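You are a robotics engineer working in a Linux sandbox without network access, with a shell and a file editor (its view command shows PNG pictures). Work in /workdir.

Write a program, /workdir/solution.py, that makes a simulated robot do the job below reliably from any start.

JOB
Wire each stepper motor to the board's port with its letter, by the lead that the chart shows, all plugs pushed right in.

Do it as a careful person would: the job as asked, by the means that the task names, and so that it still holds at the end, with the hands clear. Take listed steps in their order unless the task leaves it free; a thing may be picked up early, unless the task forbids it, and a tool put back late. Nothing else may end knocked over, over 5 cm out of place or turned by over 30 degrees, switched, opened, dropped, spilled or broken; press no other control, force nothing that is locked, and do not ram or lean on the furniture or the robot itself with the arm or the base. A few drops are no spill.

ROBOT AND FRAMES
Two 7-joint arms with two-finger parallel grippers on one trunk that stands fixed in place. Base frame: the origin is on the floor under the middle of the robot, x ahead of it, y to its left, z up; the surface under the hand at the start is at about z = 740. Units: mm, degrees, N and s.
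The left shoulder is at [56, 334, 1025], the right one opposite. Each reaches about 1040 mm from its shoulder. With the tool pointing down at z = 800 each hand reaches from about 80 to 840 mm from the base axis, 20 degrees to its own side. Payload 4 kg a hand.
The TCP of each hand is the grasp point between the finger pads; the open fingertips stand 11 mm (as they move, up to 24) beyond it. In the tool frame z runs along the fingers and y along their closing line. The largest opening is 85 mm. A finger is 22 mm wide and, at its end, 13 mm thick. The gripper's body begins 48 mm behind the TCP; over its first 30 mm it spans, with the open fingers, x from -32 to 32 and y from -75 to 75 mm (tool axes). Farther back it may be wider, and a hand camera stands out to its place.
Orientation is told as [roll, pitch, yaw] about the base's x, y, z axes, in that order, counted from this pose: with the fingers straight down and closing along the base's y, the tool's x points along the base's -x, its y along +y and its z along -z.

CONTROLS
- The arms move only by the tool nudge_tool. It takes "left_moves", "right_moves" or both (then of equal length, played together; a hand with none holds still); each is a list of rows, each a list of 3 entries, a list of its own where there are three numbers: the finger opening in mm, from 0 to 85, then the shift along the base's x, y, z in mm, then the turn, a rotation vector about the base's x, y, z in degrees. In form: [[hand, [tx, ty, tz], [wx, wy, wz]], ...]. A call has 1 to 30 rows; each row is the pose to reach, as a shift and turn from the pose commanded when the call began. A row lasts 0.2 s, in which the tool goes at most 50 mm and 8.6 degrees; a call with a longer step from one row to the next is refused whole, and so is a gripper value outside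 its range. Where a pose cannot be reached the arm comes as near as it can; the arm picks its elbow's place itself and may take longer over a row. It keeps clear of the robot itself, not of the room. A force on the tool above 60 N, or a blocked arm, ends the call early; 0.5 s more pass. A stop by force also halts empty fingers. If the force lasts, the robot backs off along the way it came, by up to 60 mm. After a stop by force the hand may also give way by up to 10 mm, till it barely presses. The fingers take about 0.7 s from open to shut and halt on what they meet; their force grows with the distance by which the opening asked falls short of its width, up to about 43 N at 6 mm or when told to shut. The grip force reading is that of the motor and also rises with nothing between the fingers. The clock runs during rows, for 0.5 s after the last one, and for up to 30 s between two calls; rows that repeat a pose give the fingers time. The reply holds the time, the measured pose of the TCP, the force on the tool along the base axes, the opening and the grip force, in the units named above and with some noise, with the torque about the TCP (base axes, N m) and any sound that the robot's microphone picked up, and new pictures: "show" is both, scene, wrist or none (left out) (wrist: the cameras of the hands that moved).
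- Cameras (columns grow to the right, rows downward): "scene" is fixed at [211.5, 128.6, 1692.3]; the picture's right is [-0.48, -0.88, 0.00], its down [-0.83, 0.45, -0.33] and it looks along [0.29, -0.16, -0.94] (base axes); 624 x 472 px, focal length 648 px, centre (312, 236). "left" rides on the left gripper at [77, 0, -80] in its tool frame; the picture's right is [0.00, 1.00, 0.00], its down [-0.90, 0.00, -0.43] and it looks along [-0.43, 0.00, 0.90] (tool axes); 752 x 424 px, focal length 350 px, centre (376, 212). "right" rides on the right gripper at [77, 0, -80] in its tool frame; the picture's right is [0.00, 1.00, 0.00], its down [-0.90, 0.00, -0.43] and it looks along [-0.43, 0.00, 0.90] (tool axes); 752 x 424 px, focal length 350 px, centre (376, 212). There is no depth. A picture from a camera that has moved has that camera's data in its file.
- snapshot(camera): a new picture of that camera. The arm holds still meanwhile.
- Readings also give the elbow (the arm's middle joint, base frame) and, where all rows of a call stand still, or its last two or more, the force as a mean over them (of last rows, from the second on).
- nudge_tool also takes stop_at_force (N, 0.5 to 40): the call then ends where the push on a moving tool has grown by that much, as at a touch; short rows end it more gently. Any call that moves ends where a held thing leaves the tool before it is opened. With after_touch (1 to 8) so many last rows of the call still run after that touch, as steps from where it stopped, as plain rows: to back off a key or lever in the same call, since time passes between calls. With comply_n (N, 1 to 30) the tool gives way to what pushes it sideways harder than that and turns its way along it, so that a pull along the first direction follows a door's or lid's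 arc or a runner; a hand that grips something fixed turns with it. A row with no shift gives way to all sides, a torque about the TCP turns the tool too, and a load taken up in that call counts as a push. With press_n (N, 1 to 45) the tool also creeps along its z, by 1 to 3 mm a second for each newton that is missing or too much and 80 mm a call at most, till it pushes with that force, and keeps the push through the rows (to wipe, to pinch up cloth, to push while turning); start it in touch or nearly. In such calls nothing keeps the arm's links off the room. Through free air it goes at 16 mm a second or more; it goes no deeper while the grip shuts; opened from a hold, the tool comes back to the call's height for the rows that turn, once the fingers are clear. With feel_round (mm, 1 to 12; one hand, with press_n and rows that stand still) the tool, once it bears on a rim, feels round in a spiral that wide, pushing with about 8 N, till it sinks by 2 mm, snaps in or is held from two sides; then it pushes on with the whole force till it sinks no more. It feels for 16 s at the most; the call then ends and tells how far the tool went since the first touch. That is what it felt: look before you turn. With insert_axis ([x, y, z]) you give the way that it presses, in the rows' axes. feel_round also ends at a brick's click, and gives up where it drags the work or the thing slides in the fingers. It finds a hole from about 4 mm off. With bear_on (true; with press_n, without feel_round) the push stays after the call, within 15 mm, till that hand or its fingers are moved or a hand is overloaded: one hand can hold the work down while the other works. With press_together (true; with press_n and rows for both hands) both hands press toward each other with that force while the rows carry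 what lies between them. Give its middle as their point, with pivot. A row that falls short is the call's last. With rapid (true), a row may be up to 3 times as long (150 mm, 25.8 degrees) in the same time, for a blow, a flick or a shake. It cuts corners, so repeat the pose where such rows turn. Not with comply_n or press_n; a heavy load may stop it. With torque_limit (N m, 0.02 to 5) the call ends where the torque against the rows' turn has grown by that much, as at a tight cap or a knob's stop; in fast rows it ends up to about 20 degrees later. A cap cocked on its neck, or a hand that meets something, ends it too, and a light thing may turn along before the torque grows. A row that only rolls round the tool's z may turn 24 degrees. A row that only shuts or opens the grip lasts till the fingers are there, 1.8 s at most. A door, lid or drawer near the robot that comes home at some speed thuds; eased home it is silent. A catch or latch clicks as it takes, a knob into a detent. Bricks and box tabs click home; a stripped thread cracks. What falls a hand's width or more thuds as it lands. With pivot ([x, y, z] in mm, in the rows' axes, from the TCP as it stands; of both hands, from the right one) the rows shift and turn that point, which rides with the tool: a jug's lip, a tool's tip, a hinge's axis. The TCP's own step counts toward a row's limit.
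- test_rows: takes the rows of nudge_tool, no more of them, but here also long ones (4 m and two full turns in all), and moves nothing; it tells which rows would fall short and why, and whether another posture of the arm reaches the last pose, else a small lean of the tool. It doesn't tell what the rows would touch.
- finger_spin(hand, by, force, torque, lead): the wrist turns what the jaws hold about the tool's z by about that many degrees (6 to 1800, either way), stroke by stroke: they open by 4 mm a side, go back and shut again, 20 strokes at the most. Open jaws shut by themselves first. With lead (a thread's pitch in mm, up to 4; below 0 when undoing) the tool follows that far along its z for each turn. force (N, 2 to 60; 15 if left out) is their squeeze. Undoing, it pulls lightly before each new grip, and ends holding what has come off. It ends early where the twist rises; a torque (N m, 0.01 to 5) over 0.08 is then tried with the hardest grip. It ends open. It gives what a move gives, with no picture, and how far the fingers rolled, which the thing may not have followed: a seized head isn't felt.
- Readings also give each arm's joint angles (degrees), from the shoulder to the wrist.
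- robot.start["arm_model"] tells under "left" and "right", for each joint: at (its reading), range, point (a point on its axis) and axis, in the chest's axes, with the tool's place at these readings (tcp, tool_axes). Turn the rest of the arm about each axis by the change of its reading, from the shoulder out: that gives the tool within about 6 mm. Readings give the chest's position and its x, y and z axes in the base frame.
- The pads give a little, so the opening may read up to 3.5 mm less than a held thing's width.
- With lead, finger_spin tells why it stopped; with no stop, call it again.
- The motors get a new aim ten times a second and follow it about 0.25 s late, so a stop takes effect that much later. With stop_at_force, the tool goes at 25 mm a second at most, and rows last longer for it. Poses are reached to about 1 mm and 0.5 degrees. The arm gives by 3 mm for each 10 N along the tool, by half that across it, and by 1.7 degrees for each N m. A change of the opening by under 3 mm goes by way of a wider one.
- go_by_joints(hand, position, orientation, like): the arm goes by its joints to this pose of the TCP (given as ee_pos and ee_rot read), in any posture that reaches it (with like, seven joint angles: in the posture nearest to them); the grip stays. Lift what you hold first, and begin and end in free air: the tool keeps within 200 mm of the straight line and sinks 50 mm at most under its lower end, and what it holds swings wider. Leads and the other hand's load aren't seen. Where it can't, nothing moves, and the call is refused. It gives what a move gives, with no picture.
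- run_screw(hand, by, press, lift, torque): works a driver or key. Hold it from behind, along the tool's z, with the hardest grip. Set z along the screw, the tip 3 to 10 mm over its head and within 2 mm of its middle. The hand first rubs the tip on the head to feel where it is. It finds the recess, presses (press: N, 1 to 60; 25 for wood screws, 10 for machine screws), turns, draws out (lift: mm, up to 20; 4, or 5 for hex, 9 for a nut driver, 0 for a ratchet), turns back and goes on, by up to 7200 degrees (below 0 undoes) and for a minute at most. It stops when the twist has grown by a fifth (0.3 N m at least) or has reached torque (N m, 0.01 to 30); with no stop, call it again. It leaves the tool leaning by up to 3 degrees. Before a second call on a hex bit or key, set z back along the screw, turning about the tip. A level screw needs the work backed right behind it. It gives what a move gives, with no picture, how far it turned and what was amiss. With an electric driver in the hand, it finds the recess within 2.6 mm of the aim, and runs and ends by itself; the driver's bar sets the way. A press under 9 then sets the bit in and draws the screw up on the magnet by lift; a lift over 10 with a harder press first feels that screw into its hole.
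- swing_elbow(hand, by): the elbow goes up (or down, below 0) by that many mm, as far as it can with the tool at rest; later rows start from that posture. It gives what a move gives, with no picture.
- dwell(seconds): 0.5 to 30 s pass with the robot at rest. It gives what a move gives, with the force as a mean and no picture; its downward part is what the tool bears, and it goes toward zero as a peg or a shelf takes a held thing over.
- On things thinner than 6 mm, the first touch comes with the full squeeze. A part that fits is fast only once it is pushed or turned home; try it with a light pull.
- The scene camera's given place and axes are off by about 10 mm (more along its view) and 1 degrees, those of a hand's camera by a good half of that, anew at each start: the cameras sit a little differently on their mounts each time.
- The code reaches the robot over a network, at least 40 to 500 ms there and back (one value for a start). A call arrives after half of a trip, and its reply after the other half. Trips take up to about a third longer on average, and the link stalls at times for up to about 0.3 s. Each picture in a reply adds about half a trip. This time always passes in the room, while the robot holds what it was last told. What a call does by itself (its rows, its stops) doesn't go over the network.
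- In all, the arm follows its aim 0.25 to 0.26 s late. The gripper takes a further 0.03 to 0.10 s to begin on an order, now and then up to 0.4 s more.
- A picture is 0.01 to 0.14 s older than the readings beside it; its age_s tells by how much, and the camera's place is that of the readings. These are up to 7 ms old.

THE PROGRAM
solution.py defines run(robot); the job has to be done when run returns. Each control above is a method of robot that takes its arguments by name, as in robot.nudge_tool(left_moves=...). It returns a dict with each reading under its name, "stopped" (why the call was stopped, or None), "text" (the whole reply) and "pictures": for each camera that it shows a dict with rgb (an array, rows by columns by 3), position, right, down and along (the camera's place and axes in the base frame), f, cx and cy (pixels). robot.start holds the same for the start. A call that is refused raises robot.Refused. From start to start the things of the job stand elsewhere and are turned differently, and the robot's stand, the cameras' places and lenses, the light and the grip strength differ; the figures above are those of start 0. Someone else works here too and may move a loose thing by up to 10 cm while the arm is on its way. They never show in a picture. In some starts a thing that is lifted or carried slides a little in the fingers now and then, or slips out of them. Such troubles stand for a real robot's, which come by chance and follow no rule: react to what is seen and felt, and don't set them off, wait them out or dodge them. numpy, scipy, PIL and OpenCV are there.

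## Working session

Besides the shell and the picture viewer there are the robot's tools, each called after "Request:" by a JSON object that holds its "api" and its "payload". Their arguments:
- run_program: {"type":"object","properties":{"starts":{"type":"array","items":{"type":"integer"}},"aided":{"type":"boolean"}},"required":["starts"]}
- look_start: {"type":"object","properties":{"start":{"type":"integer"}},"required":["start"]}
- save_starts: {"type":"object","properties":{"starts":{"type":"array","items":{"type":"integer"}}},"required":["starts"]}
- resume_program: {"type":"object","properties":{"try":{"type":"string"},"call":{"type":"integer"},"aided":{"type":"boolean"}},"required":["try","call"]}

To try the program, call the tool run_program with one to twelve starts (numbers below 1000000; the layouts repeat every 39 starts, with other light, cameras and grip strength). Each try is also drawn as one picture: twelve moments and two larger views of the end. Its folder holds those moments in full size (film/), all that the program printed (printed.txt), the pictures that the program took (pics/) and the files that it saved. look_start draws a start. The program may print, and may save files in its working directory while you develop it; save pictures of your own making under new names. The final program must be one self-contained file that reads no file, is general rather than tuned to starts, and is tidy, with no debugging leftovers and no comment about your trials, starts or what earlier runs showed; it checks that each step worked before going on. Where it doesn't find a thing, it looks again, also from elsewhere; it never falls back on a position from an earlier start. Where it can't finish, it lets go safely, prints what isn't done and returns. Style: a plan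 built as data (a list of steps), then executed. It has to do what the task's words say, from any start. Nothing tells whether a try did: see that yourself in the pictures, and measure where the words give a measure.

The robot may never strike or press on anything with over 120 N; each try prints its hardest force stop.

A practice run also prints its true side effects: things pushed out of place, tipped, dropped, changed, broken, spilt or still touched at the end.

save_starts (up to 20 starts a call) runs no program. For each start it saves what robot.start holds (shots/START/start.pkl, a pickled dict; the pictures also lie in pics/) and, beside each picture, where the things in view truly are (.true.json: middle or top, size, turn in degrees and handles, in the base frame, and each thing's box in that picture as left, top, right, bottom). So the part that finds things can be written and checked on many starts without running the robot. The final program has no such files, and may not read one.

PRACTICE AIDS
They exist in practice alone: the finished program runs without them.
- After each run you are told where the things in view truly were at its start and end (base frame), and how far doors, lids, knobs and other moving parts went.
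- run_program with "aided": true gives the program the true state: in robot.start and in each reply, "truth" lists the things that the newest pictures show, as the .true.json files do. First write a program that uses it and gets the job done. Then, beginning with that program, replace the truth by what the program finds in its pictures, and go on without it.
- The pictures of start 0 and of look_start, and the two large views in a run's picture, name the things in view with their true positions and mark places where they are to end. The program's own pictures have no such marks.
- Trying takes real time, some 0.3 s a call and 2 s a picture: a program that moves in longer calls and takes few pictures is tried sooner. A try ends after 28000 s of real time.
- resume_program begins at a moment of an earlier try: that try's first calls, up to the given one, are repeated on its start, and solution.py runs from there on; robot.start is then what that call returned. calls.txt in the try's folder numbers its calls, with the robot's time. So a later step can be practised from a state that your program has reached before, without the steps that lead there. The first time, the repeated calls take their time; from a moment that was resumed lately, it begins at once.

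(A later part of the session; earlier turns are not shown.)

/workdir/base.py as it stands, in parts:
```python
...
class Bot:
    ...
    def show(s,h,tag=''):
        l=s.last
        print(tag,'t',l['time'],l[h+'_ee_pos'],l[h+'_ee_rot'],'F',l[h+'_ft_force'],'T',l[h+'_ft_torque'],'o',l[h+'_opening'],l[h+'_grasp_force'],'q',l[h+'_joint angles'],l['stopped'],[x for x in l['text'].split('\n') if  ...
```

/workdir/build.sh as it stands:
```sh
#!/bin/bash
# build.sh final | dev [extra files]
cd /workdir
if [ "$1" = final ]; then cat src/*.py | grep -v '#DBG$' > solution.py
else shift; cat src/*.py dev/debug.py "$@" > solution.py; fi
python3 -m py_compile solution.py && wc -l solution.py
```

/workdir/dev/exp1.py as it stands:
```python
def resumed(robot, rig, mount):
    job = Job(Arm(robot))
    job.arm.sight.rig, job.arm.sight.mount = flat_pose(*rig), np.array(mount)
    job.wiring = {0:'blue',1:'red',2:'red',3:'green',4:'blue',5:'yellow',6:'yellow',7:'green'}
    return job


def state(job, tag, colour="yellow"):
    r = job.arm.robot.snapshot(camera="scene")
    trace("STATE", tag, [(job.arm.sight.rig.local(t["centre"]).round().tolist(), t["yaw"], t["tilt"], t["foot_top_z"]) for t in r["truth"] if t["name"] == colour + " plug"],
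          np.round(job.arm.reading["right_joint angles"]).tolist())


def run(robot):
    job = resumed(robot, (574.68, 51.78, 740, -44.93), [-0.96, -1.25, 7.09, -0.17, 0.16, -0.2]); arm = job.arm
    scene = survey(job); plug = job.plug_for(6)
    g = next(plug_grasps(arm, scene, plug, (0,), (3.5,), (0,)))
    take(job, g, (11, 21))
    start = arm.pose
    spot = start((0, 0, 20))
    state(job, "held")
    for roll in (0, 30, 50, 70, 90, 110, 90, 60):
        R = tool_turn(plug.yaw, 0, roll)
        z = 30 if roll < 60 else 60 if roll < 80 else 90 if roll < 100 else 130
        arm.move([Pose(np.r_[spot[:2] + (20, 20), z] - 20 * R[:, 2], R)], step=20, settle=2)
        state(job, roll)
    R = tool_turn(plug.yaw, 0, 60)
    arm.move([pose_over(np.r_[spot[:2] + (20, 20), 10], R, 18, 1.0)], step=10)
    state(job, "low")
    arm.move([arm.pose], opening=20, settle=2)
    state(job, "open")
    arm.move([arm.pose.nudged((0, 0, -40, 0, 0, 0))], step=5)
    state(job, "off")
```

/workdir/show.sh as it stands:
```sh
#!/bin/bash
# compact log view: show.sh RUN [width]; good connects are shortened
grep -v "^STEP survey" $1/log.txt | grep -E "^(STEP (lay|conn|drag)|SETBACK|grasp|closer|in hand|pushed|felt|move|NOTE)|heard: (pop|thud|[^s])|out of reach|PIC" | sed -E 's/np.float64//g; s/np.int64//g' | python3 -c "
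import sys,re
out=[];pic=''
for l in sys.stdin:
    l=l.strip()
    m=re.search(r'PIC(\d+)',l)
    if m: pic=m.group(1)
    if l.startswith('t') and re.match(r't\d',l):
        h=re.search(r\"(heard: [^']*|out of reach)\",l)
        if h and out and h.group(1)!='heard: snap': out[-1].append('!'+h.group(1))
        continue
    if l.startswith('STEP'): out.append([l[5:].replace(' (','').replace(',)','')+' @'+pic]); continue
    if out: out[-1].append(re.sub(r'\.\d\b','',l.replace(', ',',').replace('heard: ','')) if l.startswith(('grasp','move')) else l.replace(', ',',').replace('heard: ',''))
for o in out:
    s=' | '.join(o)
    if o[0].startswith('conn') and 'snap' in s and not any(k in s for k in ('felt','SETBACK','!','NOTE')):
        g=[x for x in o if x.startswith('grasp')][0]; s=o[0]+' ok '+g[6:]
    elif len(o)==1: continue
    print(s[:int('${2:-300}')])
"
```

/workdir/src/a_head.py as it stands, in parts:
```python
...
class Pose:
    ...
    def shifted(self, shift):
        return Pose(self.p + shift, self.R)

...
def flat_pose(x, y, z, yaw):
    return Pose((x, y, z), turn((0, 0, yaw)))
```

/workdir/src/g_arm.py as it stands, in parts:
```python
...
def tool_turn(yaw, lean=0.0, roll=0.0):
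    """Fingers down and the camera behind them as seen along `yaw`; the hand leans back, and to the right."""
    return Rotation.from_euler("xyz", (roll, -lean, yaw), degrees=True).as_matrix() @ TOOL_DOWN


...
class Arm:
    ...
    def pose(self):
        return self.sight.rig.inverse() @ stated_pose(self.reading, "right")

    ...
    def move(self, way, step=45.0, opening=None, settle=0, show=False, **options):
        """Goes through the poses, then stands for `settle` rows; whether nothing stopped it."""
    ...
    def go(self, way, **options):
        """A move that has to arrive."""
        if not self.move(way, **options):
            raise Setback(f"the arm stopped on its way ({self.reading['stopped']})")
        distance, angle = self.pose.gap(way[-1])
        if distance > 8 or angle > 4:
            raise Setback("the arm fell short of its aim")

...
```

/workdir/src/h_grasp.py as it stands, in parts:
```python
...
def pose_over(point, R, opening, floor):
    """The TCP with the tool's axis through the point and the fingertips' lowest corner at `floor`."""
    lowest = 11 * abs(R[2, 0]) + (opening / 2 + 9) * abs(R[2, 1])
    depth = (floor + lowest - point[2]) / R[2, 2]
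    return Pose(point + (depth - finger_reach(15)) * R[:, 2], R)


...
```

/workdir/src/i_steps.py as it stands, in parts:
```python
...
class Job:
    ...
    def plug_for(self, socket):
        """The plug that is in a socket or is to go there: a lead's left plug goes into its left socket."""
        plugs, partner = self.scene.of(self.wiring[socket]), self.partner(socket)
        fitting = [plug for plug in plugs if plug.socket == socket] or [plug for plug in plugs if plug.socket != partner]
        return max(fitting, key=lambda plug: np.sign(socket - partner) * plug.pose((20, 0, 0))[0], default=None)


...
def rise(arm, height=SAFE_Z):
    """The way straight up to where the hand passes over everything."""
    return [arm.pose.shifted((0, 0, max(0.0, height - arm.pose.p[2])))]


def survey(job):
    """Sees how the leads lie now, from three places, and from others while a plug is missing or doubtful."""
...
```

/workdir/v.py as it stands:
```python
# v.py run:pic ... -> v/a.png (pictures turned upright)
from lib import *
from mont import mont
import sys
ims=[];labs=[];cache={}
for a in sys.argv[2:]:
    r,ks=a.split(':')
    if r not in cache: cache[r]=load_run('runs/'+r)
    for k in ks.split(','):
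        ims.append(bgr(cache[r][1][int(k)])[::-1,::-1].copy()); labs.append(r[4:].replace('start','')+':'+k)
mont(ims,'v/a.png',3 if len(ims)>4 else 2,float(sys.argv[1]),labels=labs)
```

```bash
cd /workdir
cat > pairs.py <<'EOF'
import re,glob,numpy as np,pickle
SX=(-195.0, -125.0, -54.0, -18.0, 18.0, 54.0, 125.0, 195.0); W='brrgbyyg'
rows=[]
for f in sorted(glob.glob('runs/009_start0/log.txt')+glob.glob('runs/0[1-9][0-9]_*/log.txt')):
    L=open(f).read().replace('np.float64','').split('\n'); scenes=[];cur=None;step=None
    for l in L:
        if l.startswith('   seen'):
            if cur is None: cur=[]; scenes.append((step,cur)); step=None
            m=re.match(r'   seen (\w)\w+ \((\[.*?\]), (\[.*?\])\) (\S+) ?(socket \d)?',l); cur.append((m.group(1),np.array(eval(m.group(2))),eval(m.group(3)),m.group(5)))
        else:
            cur=None
            if l.startswith('STEP connect'): cand=int(l[14])
            if l.startswith('pushed'): step=cand
    for (_,a),(s,b) in zip(scenes,scenes[1:]):
        if s is None: continue
        A=[p for p in a if p[0]==W[s]];B=[p for p in b if p[0]==W[s] and not p[3]]
        if len(A)==2 and not any(p[3] for p in A) and len(B)==1:
            side=1 if s in(0,1,3,5) else -1
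            A.sort(key=lambda p:side*p[1][0])
            others=max([np.linalg.norm(p[1]-min((q for q in b if q[0]==p[0]),key=lambda q:np.linalg.norm(q[1]-p[1]))[1]) for p in a if p[0]!=W[s] and any(q[0]==p[0] for q in b)],default=0)
            rows.append((s,side,A[0][1][:2],A[1][1][:2],B[0][1][:2],B[0][2][2],others,f[5:-8]))
pickle.dump(rows,open('pairs.pkl','wb'))
for s,side,h,a,b,yaw,o,f in sorted(rows,key=lambda r:(r[1]*(r[3][0]-SX[r[0]]))):
    m=lambda p:np.round([side*(p[0]-SX[s]),p[1]]).astype(int).tolist()
    print(s,m(h),m(a),m(b),'r',round(np.hypot(b[0]-SX[s],b[1]+60)),'o',round(o),end=' || ')
EOF
python3 pairs.py
```

```text
5 [-256, -134] [104, -174] [254, -173] r 278 o 46 || 6 [-162, -246] [154, -68] [198, -28] r 201 o 3 || 6 [-145, -156] [163, -16] [161, -13] r 168 o 1 || 6 [-168, -142] [177, -214] [246, -237] r 303 o 1 || 4 [-152, -57] [181, -161] [284, -169] r 305 o 15 || 6 [-159, -9] [206, -32] [243, -17] r 247 o 2 || 1 [-149, -143] [206, -218] [248, -227] r 299 o 1 || 6 [-157, 0] [206, -37] [241, -16] r 245 o 1 || 1 [-149, -143] [208, -218] [248, -227] r 299 o 1 || 1 [-122, -108] [210, -203] [262, -202] r 298 o 1 || 6 [-137, -181] [210, -72] [247, -54] r 247 o 5 || 6 [-140, -90] [217, -14] [243, -17] r 247 o 1 || 6 [-140, -62] [222, -120] [259, -114] r 265 o 1 || 1 [-126, -62] [229, -147] [262, -144] r 275 o 3 || 1 [-132, -85] [229, -35] [230, -35] r 231 o 1 || 1 [-130, -85] [235, -58] [250, -49] r 251 o 29 || 6 [-128, -38] [238, -27] [256, -19] r 259 o 1 || 1 [-123, -152] [242, -165] [263, -165] r 283 o 1 || 1 [-114, -166] [248, -229] [249, -232] r 303 o 3 || 6 [-115, -109] [250, -115] [269, -107] r 273 o 2 || 4 [-94, -36] [255, -65] [290, -55] r 290 o 1 || 7 [-104, -156] [259, -200] [253, -206] r 292 o 1 || 7 [-90, -114] [260, -217] [267, -208]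 r 305 o 1 || 1 [-94, -129] [270, -158] [276, -158] r 293 o 2 || 7 [-95, -214] [271, -195] [267, -197] r 300 o 1 || 1 [-87, -99] [276, -96] [292, -99] r 295 o 3 || 7 [-85, -203] [276, -140] [277, -137] r 288 o 1 || 6 [-86, -159] [278, -142] [282, -141] r 293 o 2 || 7 [-77, -135] [287, -143] [286, -143] r 298 o 1 || 1 [-78, -165] [288, -154] [283, -153] r 298 o 2 || 7 [-68, -162] [292, -218] [259, -217] r 303 o 1 || 7 [-58, -77] [296, -155] [291, -153] r 305 o 4 || 0 [-61, -86] [297, -76] [291, -78] r 292 o 1 || 0 [-66, -74] [298, -46] [281, -53] r 281 o 2 || 7 [-28, -65] [301, -196] [279, -192] r 309 o 15 || 1 [-62, -192] [302, -154] [283, -156] r 299 o 1 || 7 [-64, -146] [302, -142] [298, -142] r 309 o 0 || 0 [-50, -86] [309, -31] [276, -50] r 276 o 2 || 7 [-34, -168] [314, -257] [246, -244] r 307 o 165 || 1 [-50, -146] [316, -151] [278, -158] r 294 o 2 || 2 [-358, -105] [321, -86] [15, -83] r 27 o 2 || 1 [-34, -182] [329, -225] [256, -221] r 303 o 3 || 6 [-34, -113] [331, -140] [282, -149] r 295 o 4 || 6 [-30, -114] [335, -102] [285, -118] r 291 o 1 || 7 [-28, -206] [339, -202] [265, -206] r 302 o 1 || 0 [-19, -96] [341, -31] [281, -63] r 281 o 1 || 7 [-13, -206] [352, -222] [257, -219] r 302 o 2 || 0 [-1, -51] [364, -69] [284, -89] r 286 o 1 || 7 [-1, -220] [365, -211] [262, -213] r 303 o 4 || 0 [19, -84] [374, -152] [269, -169] r 290 o 1 || 0 [8, -62] [374, -72] [286, -98] r 288 o 2 || 0 [12, -79] [377, -53] [284, -86] r 286 o 2 || 6 [24, -112] [383, -49] [286, -83] r 287 o 2 || 0 [29, -92] [383, -158] [270, -170] r 292 o 11 || 0 [26, -63] [390, -42] [290, -77] r 291 o 1 || 7 [28, -189] [394, -207] [262, -206] r 300 o 1 || 1 [50, -49] [400, -155] [287, -151] r 301 o 1 || 1 [44, -182] [408, -150] [277, -171] r 298 o 1 || 7 [46, -228] [411, -199] [260, -208] r 299 o 0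 || 7 [46, -228] [411, -199] [264, -206] r 302 o 3 || 0 [80, -191] [414, -43] [281, -113] r 286 o 1 || 0 [78, -137] [431, -39] [292, -92] r 294 o 76 || 0 [73, -45] [438, -36] [289, -82] r 290 o 1 || 7 [83, -217] [450, -215] [255, -222] r 302 o 1 || 0 [101, -136] [456, -49] [271, -122] r 278 o 1 || 0 [112, -83] [478, -69] [287, -122] r 294 o 1 || 
```

```bash
cd /workdir && cat > t6.py <<'EOF'
from lib import *
rigs=pickle.load(open('rigs.pkl','rb')); print(type(rigs), rigs[0])
W={0:'blue',1:'red',2:'red',3:'green',4:'blue',5:'yellow',6:'yellow',7:'green'}
def rig_of(i):
    r=rigs[i]; return flat_pose(r[0],r[1],740,r[2]) if len(r)==3 else None
EOF
python3 t6.py
```

```text
<class 'dict'> (np.float64(570.0), np.float64(125.0), -46.0)
```

```bash
cd /workdir && grep calibrated runs/012_start16/log.txt; grep -n "PIC8 " runs/012_start16/log.txt | cut -c1-30; sed -n 9,14p runs/012_start16/calls.txt
python3 - <<'EOF'
s=open('/workdir/dev/exp1.py').read()
i=s.index('def run(robot)')
open('/workdir/dev/exp0.py','w').write(s[:i])
import pickle,numpy as np
l=pickle.load(open('/workdir/runs/012_start16/log.pkl','rb'))[-1]
rig=(*l['rig'][0].round(2).tolist(), round(float(np.degrees(np.arctan2(l['rig'][1][1,0],l['rig'][1][0,0]))),2))
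open('/workdir/dev/exp1.py','w').write('''
def run(robot):
    job = resumed(robot, %s, %s); arm = job.arm
    survey(job)
    for socket, lean, force in ((6, 0, 4), (5, 10, 4), (0, 0, 8), (2, 20, 3)):
        plug = job.plug_for(socket)
        state(job, "before", plug.colour)
        top = pose_over(plug.pose.p, tool_turn(90, lean), 0, 13.0)
        if lean:
            top = top.shifted((0, 8, 0))
        arm.go(rise(arm) + [top.shifted((0, 0, 100)), top.shifted((0, 0, 12))], opening=0)
        arm.move([top.shifted((0, 0, -3))], step=5, stop_at_force=2)
        arm.move([arm.pose.shifted((0, -55, 0))], step=6, press_n=force)
        state(job, "dragged", plug.colour)
        arm.move([arm.pose.shifted((0, 0, 60))], step=20)
        state(job, "off", plug.colour)
    job.scene = None
    survey(job)
''' % (rig, l['mount'].round(2).tolist()))
EOF
./build.sh dev dev/exp0.py dev/exp1.py
```

```text
calibrated [0.84 0.89 0.87 0.85 0.88] [ 492.65 -269.87  740.  ] -89.91 [ -0.66   1.85 -10.14  -0.04  -0.22   0.34]
21:      t51.9 [130.7, -131.2,
9 45.0 s nudge_tool
10 49.4 s nudge_tool
11 51.9 s nudge_tool
12 64.1 s test_rows
13 68.1 s nudge_tool
14 69.5 s nudge_tool
1475 solution.py
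```

Request:
{"api": "resume_program", "payload": {"try": "012_start16", "call": 9, "aided": true}}

```text
start 16: the program ran to its end; ended at 110 s after 34 calls; force stops 0; side effects: none; picture: runs/013_start16/film.png
truly, at the start (base frame, mm): green motor lead middle [277.0, -199.0, 743.0]; green plug middle [278.0, -16.0, 746.0], turned 0.0 degrees; green plug middle [275.0, -381.0, 746.0], turned 180.0 degrees; red motor lead middle [326.0, -372.0, 743.0]; red plug middle [311.0, -190.0, 746.0], turned 5.0 degrees; red plug middle [343.0, -553.0, 746.0], turned -175.0 degrees; yellow motor lead middle [466.0, -263.0, 743.0]; yellow plug middle [464.0, -81.0, 746.0], turned 0.0 degrees; yellow plug middle [467.0, -446.0, 746.0], turned -180.0 degrees; blue motor lead middle [400.0, -354.0, 743.0]; blue plug middle [357.0, -176.0, 746.0], turned 14.0 degrees; blue plug middle [443.0, -531.0, 746.0], turned -166.0 degrees; printed robot hand middle [436.0, -671.0, 818.0], turned -90.0 degrees; wiring chart middle [722.0, -239.0, 873.0], turned -92.0 degrees
truly, at the end (base frame, mm): green motor lead middle [277.0, -199.0, 743.0]; green plug middle [278.0, -16.0, 746.0], turned 0.0 degrees; green plug middle [275.0, -381.0, 746.0], turned 180.0 degrees; red motor lead middle [324.0, -372.0, 743.0]; red plug middle [301.0, -191.0, 746.0], turned 10.0 degrees; red plug middle [341.0, -554.0, 746.0], turned -175.0 degrees; yellow motor lead middle [460.0, -263.0, 743.0]; yellow plug middle [456.0, -81.0, 746.0], turned 4.0 degrees; yellow plug middle [450.0, -445.0, 746.0], turned 175.0 degrees; blue motor lead middle [397.0, -353.0, 743.0]; blue plug middle [341.0, -179.0, 746.0], turned 20.0 degrees; blue plug middle [443.0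, -530.0, 746.0], turned -166.0 degrees; wiring chart middle [722.0, -239.0, 873.0], turned -92.0 degrees
truly, parts that move: little finger link turns from 0 (shut) to 95 (open) degrees: 85 at the start, 85 to 85 on the way, 85 at the end; little finger tip turns from 0 (shut) to 95 (open) degrees: 85 at the start, 85 to 85 on the way, 85 at the end
```

```bash
cd /workdir && grep -A9 "STATE before" runs/013_start16/log.txt | grep -v "^--\|seen" | cut -c1-170 | sed -E 's/ q \[.*//' | head -32
```

```text
STATE before [([-189.0, -28.0, 6.0], 0.0, 90, [740.0, 753.0]), ([176.0, -26.0, 6.0], -180.0, 90, [740.0, 753.0])] [-75.0, 29.0, -88.0, 109.0, -151.0, -76.0, -23.0]
      t61.7 [175.6, -24.0, 46.4] y89.8 l-0.1 r0.1 F [-0.4, -0.2, 0.9] o 0.0
      t63.4 [176.5, -26.2, 36.9] y89.8 l-0.0 r0.1 F [0.2, -0.9, 0.8] o 0.0
      t66.2 [176.7, -81.1, 32.9] y89.8 l-0.0 r0.1 F [0.8, 0.8, -1.3] o 0.0
STATE dragged [([-189.0, -27.0, 6.0], 0.0, 90, [740.0, 753.0]), ([175.0, -43.0, 6.0], 175.0, 90, [740.0, 753.0])] [-55.0, 50.0, -55.0, 120.0, -118.0, -46.0, -40.0]
      t68.4 [176.1, -80.6, 93.3] y90.3 l0.2 r-0.1 F [0.4, 0.6, 0.6] o 0.0
STATE off [([-189.0, -27.0, 6.0], 0.0, 90, [740.0, 753.0]), ([175.0, -43.0, 6.0], 175.0, 90, [740.0, 753.0])] [-60.0, 44.0, -63.0, 117.0, -128.0, -52.0, -32.0]
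STATE before [([-189.0, -27.0, 6.0], 0.0, 90, [740.0, 753.0]), ([175.0, -43.0, 6.0], 175.0, 90, [740.0, 753.0])] [-60.0, 44.0, -63.0, 117.0, -128.0, -52.0, -32.0]
      t72.7 [-189.4, -25.9, 52.3] y89.8 l9.9 r-0.1 F [-0.2, 0.9, -0.1] o 0.0
      t74.5 [-188.8, -26.4, 38.3] y89.8 l9.8 r0.0 F [0.4, -0.3, 0.0] o 0.0
      t77.3 [-188.0, -79.9, 29.0] y89.8 l9.9 r0.0 F [-0.4, 0.1, 0.1] o 0.0
STATE dragged [([-189.0, -36.0, 6.0], 4.0, 90, [740.0, 753.0]), ([175.0, -43.0, 6.0], 175.0, 90, [740.0, 753.0])] [10.0, 47.0, -43.0, 116.0, -111.0, -40.0, -101.0]
      t79.5 [-187.9, -80.2, 88.2] y89.9 l10.0 r0.1 F [0.5, -0.4, 0.1] o 0.0
STATE off [([-189.0, -36.0, 6.0], 4.0, 90, [740.0, 753.0]), ([175.0, -43.0, 6.0], 175.0, 90, [740.0, 753.0])] [6.0, 40.0, -50.0, 114.0, -122.0, -45.0, -91.0]
STATE before [([-94.0, -136.0, 6.0], 14.0, 90, [740.0, 753.0]), ([261.0, -50.0, 6.0], -166.0, 90, [740.0, 753.0])] [6.0, 40.0, -50.0, 114.0, -122.0, -45.0, -91.0]
      t82.5 [-93.8, -135.0, 49.9] y90.0 l-0.2 r0.0 F [-0.2, -0.4, -0.6] o 0.0
      t84.4 [-93.9, -135.6, 37.0] y90.0 l-0.0 r0.1 F [0.2, -0.0, 0.2] o 0.0
      t87.2 [-94.1, -190.3, 36.6] y90.0 l0.1 r-0.1 F [-0.6, 1.0, 6.6] o 0.0
STATE dragged [([-91.0, -152.0, 6.0], 20.0, 90, [740.0, 753.0]), ([260.0, -50.0, 6.0], -166.0, 90, [740.0, 753.0])] [-0.0, 39.0, -46.0, 135.0, -117.0, -31.0, -97.0]
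      t89.3 [-93.6, -191.8, 94.4] y90.0 l-0.0 r0.0 F [0.1, -0.0, 0.3] o 0.0
STATE off [([-91.0, -152.0, 6.0], 20.0, 90, [740.0, 753.0]), ([260.0, -50.0, 6.0], -166.0, 90, [740.0, 753.0])] [-11.0, 33.0, -59.0, 132.0, -134.0, -40.0, -82.0]
STATE before [([-80.0, -192.0, 6.0], 10.0, 90, [740.0, 753.0]), ([283.0, -150.0, 6.0], -175.0, 90, [740.0, 753.0])] [-11.0, 33.0, -59.0, 132.0, -134.0, -40.0, -82.0]
      t93.8 [282.7, -153.4, 53.4] y90.2 l20.2 r-0.1 F [0.2, -0.6, 0.1] o 0.0
      t95.7 [282.5, -152.4, 39.1] y89.8 l20.1 r-0.1 F [-0.4, -0.9, 1.1] o 0.0
      t98.5 [283.2, -204.9, 31.1] y89.7 l20.1 r-0.1 F [0.7, -0.8, 0.2] o 0.0
STATE dragged [([-79.0, -192.0, 6.0], 10.0, 90, [740.0, 753.0]), ([284.0, -152.0, 6.0], -175.0, 90, [740.0, 753.0])] [-100.0, 50.0, -56.0, 141.0, -73.0, -23.0, -46.0]
      t100.7 [283.9, -204.6, 91.1] y89.7 l20.1 r-0.2 F [0.2, 0.9, 0.3] o 0.0
STATE off [([-79.0, -192.0, 6.0], 10.0, 90, [740.0, 753.0]), ([284.0, -152.0, 6.0], -175.0, 90, [740.0, 753.0])] [-108.0, 41.0, -68.0, 138.0, -111.0, -23.0, -14.0]
      t103.6 [131.2, -132.6, 254.0] y90.0 l-2.9 r0.5 F [-0.5, -0.1, 0.6] o 85.4
      t106.0 [-3.0, -188.4, 233.1] y90.0 l7.5 r-0.3 F [-0.6, -0.3, -0.4] o 85.4
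      t109.8 [-119.2, -130.7, 257.5] y90.3 l-2.8 r0.1 F [-0.4, 0.5, 0.2] o 85.4
```

```bash
cd /workdir && ls && wc -l src/*.py && cat build.sh && cat src/a_head.py src/b_pic.py src/c_model.py
```

```text
__pycache__
ba0.py
base.py
build.sh
colstat.py
dev
ed.py
exp_common.py
fitdims.py
fitplug.py
g.py
geo.py
lib.py
mont.py
pairs.pkl
pairs.py
pics
rigs.pkl
runs
shots
show.sh
solution.py
src
start0
t1.py
t2.py
t3.py
t4.py
t5.py
t6.py
v
v.py
   80 src/a_head.py
  103 src/b_pic.py
  113 src/c_model.py
  127 src/d_fit.py
  155 src/e_leads.py
   87 src/f_read.py
  134 src/g_arm.py
  238 src/h_grasp.py
  259 src/i_steps.py
  105 src/j_plan.py
 1401 total
#!/bin/bash
# build.sh final | dev [extra files]
cd /workdir
if [ "$1" = final ]; then cat src/*.py | grep -v '#DBG$' > solution.py
else shift; cat src/*.py dev/debug.py "$@" > solution.py; fi
python3 -m py_compile solution.py && wc -l solution.py
"""Wires four stepper motors to the main board with the leads that the chart shows.

Frames: the base frame is the robot's.  The rig frame has its origin on the bench under the middle of the row of
sockets, x along that row to the right, y into the sockets and z up.  A plug's frame has its origin in the middle
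of the coloured body, x toward the tip and z through a broad face.  Lengths are in mm, angles in degrees.
"""
import itertools
from collections import Counter
from dataclasses import dataclass, field
from functools import cached_property, lru_cache

import cv2
import numpy as np
from scipy.optimize import least_squares
from scipy.spatial.transform import Rotation

BENCH_Z = 740.0
UP = np.array([0.0, 0.0, 1.0])


# ---------------------------------------------------------------- geometry

def unit(v):
    return v / max(np.linalg.norm(v), 1e-9)


def wrap(angle):
    return (angle + 180.0) % 360.0 - 180.0


def turn(vector):
    """Rotation matrix of a rotation vector in degrees."""
    return cv2.Rodrigues(np.radians(np.asarray(vector, float)))[0]


def turn_of(matrix):
    return Rotation.from_matrix(matrix).as_rotvec(degrees=True)


def heading(v):
    return float(np.degrees(np.arctan2(v[1], v[0])))


class Pose:
    """A rigid placement: point = R @ local + p."""

    def __init__(self, p=(0, 0, 0), R=None):
        self.p = np.array(p, float)
        self.R = np.eye(3) if R is None else np.array(R, float)

    def __matmul__(self, other):
        return Pose(self.p + self.R @ other.p, self.R @ other.R)

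    def __call__(self, points):
        return np.asarray(points, float) @ self.R.T + self.p

    def inverse(self):
        return Pose(-self.R.T @ self.p, self.R.T)

    def local(self, points):
        return (np.asarray(points, float) - self.p) @ self.R

    def shifted(self, shift):
        return Pose(self.p + shift, self.R)

    def nudged(self, x):
        """Moved by x[:3] and turned by x[3:6] in its own axes."""
        return self @ Pose(x[:3], turn(x[3:6]))

    def toward(self, other, share):
        return Pose(self.p + share * (other.p - self.p), turn(share * turn_of(other.R @ self.R.T)) @ self.R)

    def gap(self, other):
        return float(np.linalg.norm(other.p - self.p)), float(np.linalg.norm(turn_of(other.R @ self.R.T)))


def flat_pose(x, y, z, yaw):
    return Pose((x, y, z), turn((0, 0, yaw)))


# ---------------------------------------------------------------- pictures

@dataclass
class Sight:
    """What ties a camera's pictures to the rig frame: the rig's pose and the error of the camera's mounting."""
    rig: Pose = field(default_factory=lambda: Pose((0, 0, BENCH_Z)))
    mount: np.ndarray = field(default_factory=lambda: np.zeros(6))


class Picture:
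    """One picture; its geometry works in the rig frame.  `opening` is that of the fingers in view."""

    def __init__(self, data, sight, opening=None, holding=False):
        self.sight, self.opening, self.holding = sight, opening, holding
        axes = np.stack([np.asarray(data[k], float) for k in ("right", "down", "along")], 1)
        self.stated = Pose(data["position"], Rotation.from_matrix(axes).as_matrix())
        self.f, self.centre = float(data["f"]), np.array([data["cx"], data["cy"]], float) - 0.5
        self.rgb = cv2.GaussianBlur(balanced(np.asarray(data["rgb"])), (0, 0), 0.7)
        self.size = np.array(self.rgb.shape[1::-1])

    @property
    def pose(self):
        return self.sight.rig.inverse() @ self.stated.nudged(self.sight.mount)

    def project(self, points, pose=None):
        q = (pose or self.pose).local(points)
        return self.centre + self.f * q[..., :2] / np.maximum(q[..., 2:], 1.0)

    def rays(self, pixels, pose=None):
        q = (np.asarray(pixels, float) - self.centre) / self.f
        return np.concatenate([q, np.ones_like(q[..., :1])], -1) @ (pose or self.pose).R.T

    def on_level(self, pixels, z):
        rays, eye = self.rays(pixels), self.pose.p
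        return eye + rays * ((z - eye[2]) / np.minimum(rays[..., 2:], -1e-3))

    def inside(self, pixels, margin=3):
        return np.all((pixels >= margin) & (pixels <= self.size - 1 - margin), -1)

    @cached_property
    def masks(self):
        hue, sat, val = cv2.split(cv2.cvtColor(self.rgb / 255.0, cv2.COLOR_RGB2HSV))
        masks = {
            "red": ((hue > 345) | (hue < 10)) & (sat > 0.45) & (val > 0.3),
            "yellow": (hue > 44) & (hue < 68) & (sat > 0.45) & (val > 0.22),
            "green": (hue > 100) & (hue < 143) & (sat > 0.35) & (val > 0.2),
            "blue": (hue > 205) & (hue < 235) & (sat > 0.42) & (val > 0.22),
            "orange": (hue > 12) & (hue < 28) & (sat > 0.68) & (val > 0.2),
            "wood": (hue > 26) & (hue < 43) & (sat > 0.3) & (sat < 0.7) & (val > 0.2),
            "circuit": (hue > 115) & (hue < 175) & (sat > 0.3) & (val > 0.1) & (val < 0.55),
            "white": (sat < 0.25) & (val > 1.15 * cv2.blur(val, (41, 41))),
            "black": val < 0.3,
        }
        return {name: mask.astype(np.float32) for name, mask in masks.items()}

    @cached_property
    def open_view(self):
        """1 where the picture shows the room, 0 where the hand, or what it holds, may be in the way."""
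        view = np.ones(self.rgb.shape[:2], np.float32)
        if self.opening is None:
            return view
        half, tip = self.opening / 2, finger_reach(self.opening)
        parts = [((-12, 12), (half - 1, half + 11), (tip - 40, tip + 2)),
                 ((-15, 15), (half - 3, half + 20), (tip - 62, tip - 30)),
                 ((-15, 15), (half + 10, half + 36), (tip - 62, tip - 42)),
                 ((-15, 15), (50, 72), (-60, -42))]
        if self.holding:
            parts.append(((-20, 28), (0, half), (tip - 14, tip + 4)))
        camera = CAMERA_IN_TOOL.nudged(self.sight.mount)
        for side, part in itertools.product((-1, 1), parts):
            corners = self.project(np.array(list(itertools.product(*part))) * (1, side, 1), camera)
            cv2.fillConvexPoly(view, cv2.convexHull(np.round(corners).astype(np.int32)), 0.0)
        return view


def balanced(rgb):
    """The picture as floats, scaled so that its greyish parts have no cast and a set brightness."""
    pixels = rgb[: rgb.shape[0] * 2 // 3: 4, ::4].reshape(-1, 3).astype(np.float32)
    high = pixels.max(1)
    greyish = pixels[(high - pixels.min(1) < 0.25 * high) & (high > 55) & (high < 250)]
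    grey = np.median(greyish, 0) if len(greyish) > 200 else np.full(3, 140.0)
    return (rgb * (140.0 / grey)).astype(np.float32)


def sample(image, pixels):
    """Bilinear samples of an image at an array of pixels; zero outside it."""
    flat = pixels.reshape(-1, 2)
    padded = np.zeros((len(flat) // 1024 * 1024 + 1024, 2), np.float32)
    padded[:len(flat)] = np.clip(flat, -9, 9999)
    out = cv2.remap(image, padded.reshape(-1, 1024, 2), None, cv2.INTER_LINEAR, borderMode=cv2.BORDER_CONSTANT)
    return out.reshape((-1,) + image.shape[2:])[:len(flat)].reshape(pixels.shape[:-1] + image.shape[2:])


def evidence(pictures, layers, points, unknown):
    """How much the pictures, one layer each, show at points in space; `unknown` where none sees them."""
    total, weight = 0.02 * unknown, 0.02
    for picture, layer in zip(pictures, layers):
        pixels = picture.project(points)
        seen = sample(picture.open_view, pixels)
        total, weight = total + seen * sample(layer, pixels), weight + seen
    return total / weight


# ---------------------------------------------------------------- shapes of the hand, the rig and the plugs

COLOURS = ("red", "green", "blue", "yellow")
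SHADES = {
    "white": (215, 215, 205), "slot": (35, 38, 45), "wood": (185, 145, 90), "orange": (190, 80, 25),
    "steel": (170, 172, 178), "black": (30, 30, 30), "circuit": (35, 85, 60), "bench": (135, 140, 142),
    "red": (195, 55, 50), "green": (65, 160, 75), "blue": (50, 100, 185), "yellow": (225, 200, 50),
}
SOCKET_X = (-195.0, -125.0, -54.0, -18.0, 18.0, 54.0, 125.0, 195.0)
MOTORS, PORTS = (0, 1, 6, 7), (2, 3, 4, 5)
SOCKET_Z = 40.0
SEATED_Y = -12.0                # a plug's middle when it is right in
ENTRY_Y = -20.5                 # and when its tip meets the socket's face
PLUG_HALF = np.array([12.0, 7.5, 6.5])
BOOT_END = -21.0
CABLE_RADIUS = 2.0
CABLE_LENGTH = 324.0
WRIST_BEHIND_TCP = 309.5
TOOL_DOWN = np.diag([-1.0, 1.0, -1.0])
CAMERA_IN_TOOL = Pose((77, 0, -80), Rotation.from_matrix([[0, -0.902, -0.431], [1, 0, 0], [0, -0.431, 0.902]]).as_matrix())


class Model:
    """Boxes (low corner, high corner, material, the axes whose edges are fitted) in a thing's own frame."""

    def __init__(self, boxes, spacing=3.0):
        self.low = np.array([b[0] for b in boxes], float)
        self.high = np.array([b[1] for b in boxes], float)
        self.shade = np.array([SHADES[b[2]] for b in boxes], float)
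        points, tangents, owners = [], [], []
        for (index, (low, high, _, fitted)), axis in itertools.product(enumerate(boxes), range(3)):
            length = high[axis] - low[axis]
            if "xyz"[axis] not in fitted or length < 3.0:
                continue
            inset = 0.15 if length < 60 else 0.04
            along = low[axis] + length * np.linspace(inset, 1 - inset, int(np.clip(length / spacing, 3, 30)))
            for point in itertools.product(*[along if k == axis else (low[k], high[k]) for k in range(3)]):
                points.append(point)
                tangents.append(np.eye(3)[axis])
                owners.append(index)
        self.points, self.tangents, self.owners = np.array(points), np.array(tangents), np.array(owners)

    def cast(self, eye, rays):
        """For each ray: how far it goes, the box that it meets (-1 for none) and the axis of the face."""
        inverse = (1.0 / np.where(abs(rays) < 1e-9, 1e-9, rays))[:, None]
        a, b = (self.low - eye) * inverse, (self.high - eye) * inverse
        enter = np.minimum(a, b)
        near = enter.max(-1)
        near = np.where((near < np.maximum(a, b).min(-1)) & (near > 0), near, np.inf)
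        box, row = near.argmin(1), np.arange(len(rays))
        return near[row, box], np.where(np.isfinite(near[row, box]), box, -1), enter[row, box].argmax(-1)

    def meets(self, points, margin):
        near = points[np.all((points > self.low.min(0) - margin) & (points < self.high.max(0) + margin), 1), None]
        return bool(np.any(np.all((near > self.low - margin) & (near < self.high + margin), -1)))


def block(x, half_x, y0, y1, z0, z1, material, fitted=""):
    return (x - half_x, y0, z0), (x + half_x, y1, z1), material, fitted


def rig_boxes():
    boxes = [block(0, 239.5, -1.2, 98.3, -5, 12.3, "wood", "xyz"),
             block(0, 79.9, 3.2, 88.1, 29.5, 31.1, "circuit", "xyz"),
             block(0, 75, 0, 3, 12, 33.3, "black")]
    for index, x in enumerate(SOCKET_X):
        boxes.append(block(x, 6.4, -0.02, 0, SOCKET_Z - 3.13, SOCKET_Z + 3.13, "slot", "xyz"))
        if index in MOTORS:
            boxes += [block(x, 10.54, 0, 14.6, 30.9, 48.3, "white", "xyz"),
                      block(x, 24.5, 10.2, 57.3, 12, 30.2, "orange", "xyz"),
                      block(x, 21, 12, 54, 30, 39, "steel"), block(x, 21, 12, 54, 39, 65, "black"),
                      block(x, 21, 12, 54, 65, 74, "steel"), block(x, 8, 25, 41, 74, 96, "steel"),
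                      block(x, 10, 11.9, 12, 48, 67, "white")]
        else:
            boxes += [block(x, 10.54, 0, 15.3, 31.4, 48.9, "white", "xyz"),
                      block(x, 10.2, -0.02, 0, 11, 32.8, "white", "xyz"),
                      block(x, 8, 26, 44, 31, 46, "black")]
    return boxes


def plug_model(colour, body_edges):
    return Model([((-11.7, -7.2, -6.2), (11.7, 7.2, 6.2), colour, body_edges),
                  ((11.7, -5.5, -2.2), (19.9, 5.5, 2.2), "white", "xyz"),
                  ((BOOT_END, -3.4, -3.4), (-11.7, 3.4, 3.4), "black", ""),
                  ((-45, -3, -3), (BOOT_END, 3, 3), colour, "")], 1.5)


RIG = Model(rig_boxes() + [block(0, 900, -400, 400, -20, 0, "bench")])
PLUGS = {colour: plug_model(colour, "xyz") for colour in COLOURS}
HELD_PLUGS = {colour: plug_model(colour, "y") for colour in COLOURS}    # the pads hide the other edges


def finger_reach(opening):
    """How far the fingertips stand beyond the TCP."""
    return float(np.interp(opening, (15, 20, 30, 40, 50, 70, 85), (24.3, 24.1, 23.6, 22.6, 21.1, 16.4, 11.0)))


@lru_cache
def hand_points(opening):
    """Points on the outside of the hand, its camera and the wrist, in the tool frame."""
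    tip, half = finger_reach(opening), opening / 2
    outline = np.array([(-200, 48, 48), (-140, 48, 48), (-85, 70, 40), (-48, max(68, half + 33), 32),
                        (tip - 46, half + 36, 20), (tip - 29, half + 13, 12), (tip - 8, half + 13, 11), (tip, half + 9, 11)])
    points = []
    for z in np.r_[np.arange(tip, -90, -4.0), np.arange(-95, -200, -15.0)]:
        wide, deep = (np.interp(z, outline[:, 0], outline[:, k]) for k in (1, 2))
        for side, share in itertools.product((-1, 1), np.linspace(-1, 1, 5)):
            points += [(share * min(deep, 14), side * wide, z), (side * deep, share * min(wide, 42), z)]
    points += itertools.product((60, 80, 100), (-20, 0, 20), (-68, -90, -115))
    points += itertools.product((60, 100, 135), (-45, 0, 45), (-150, -200))
    return np.array(points)
```

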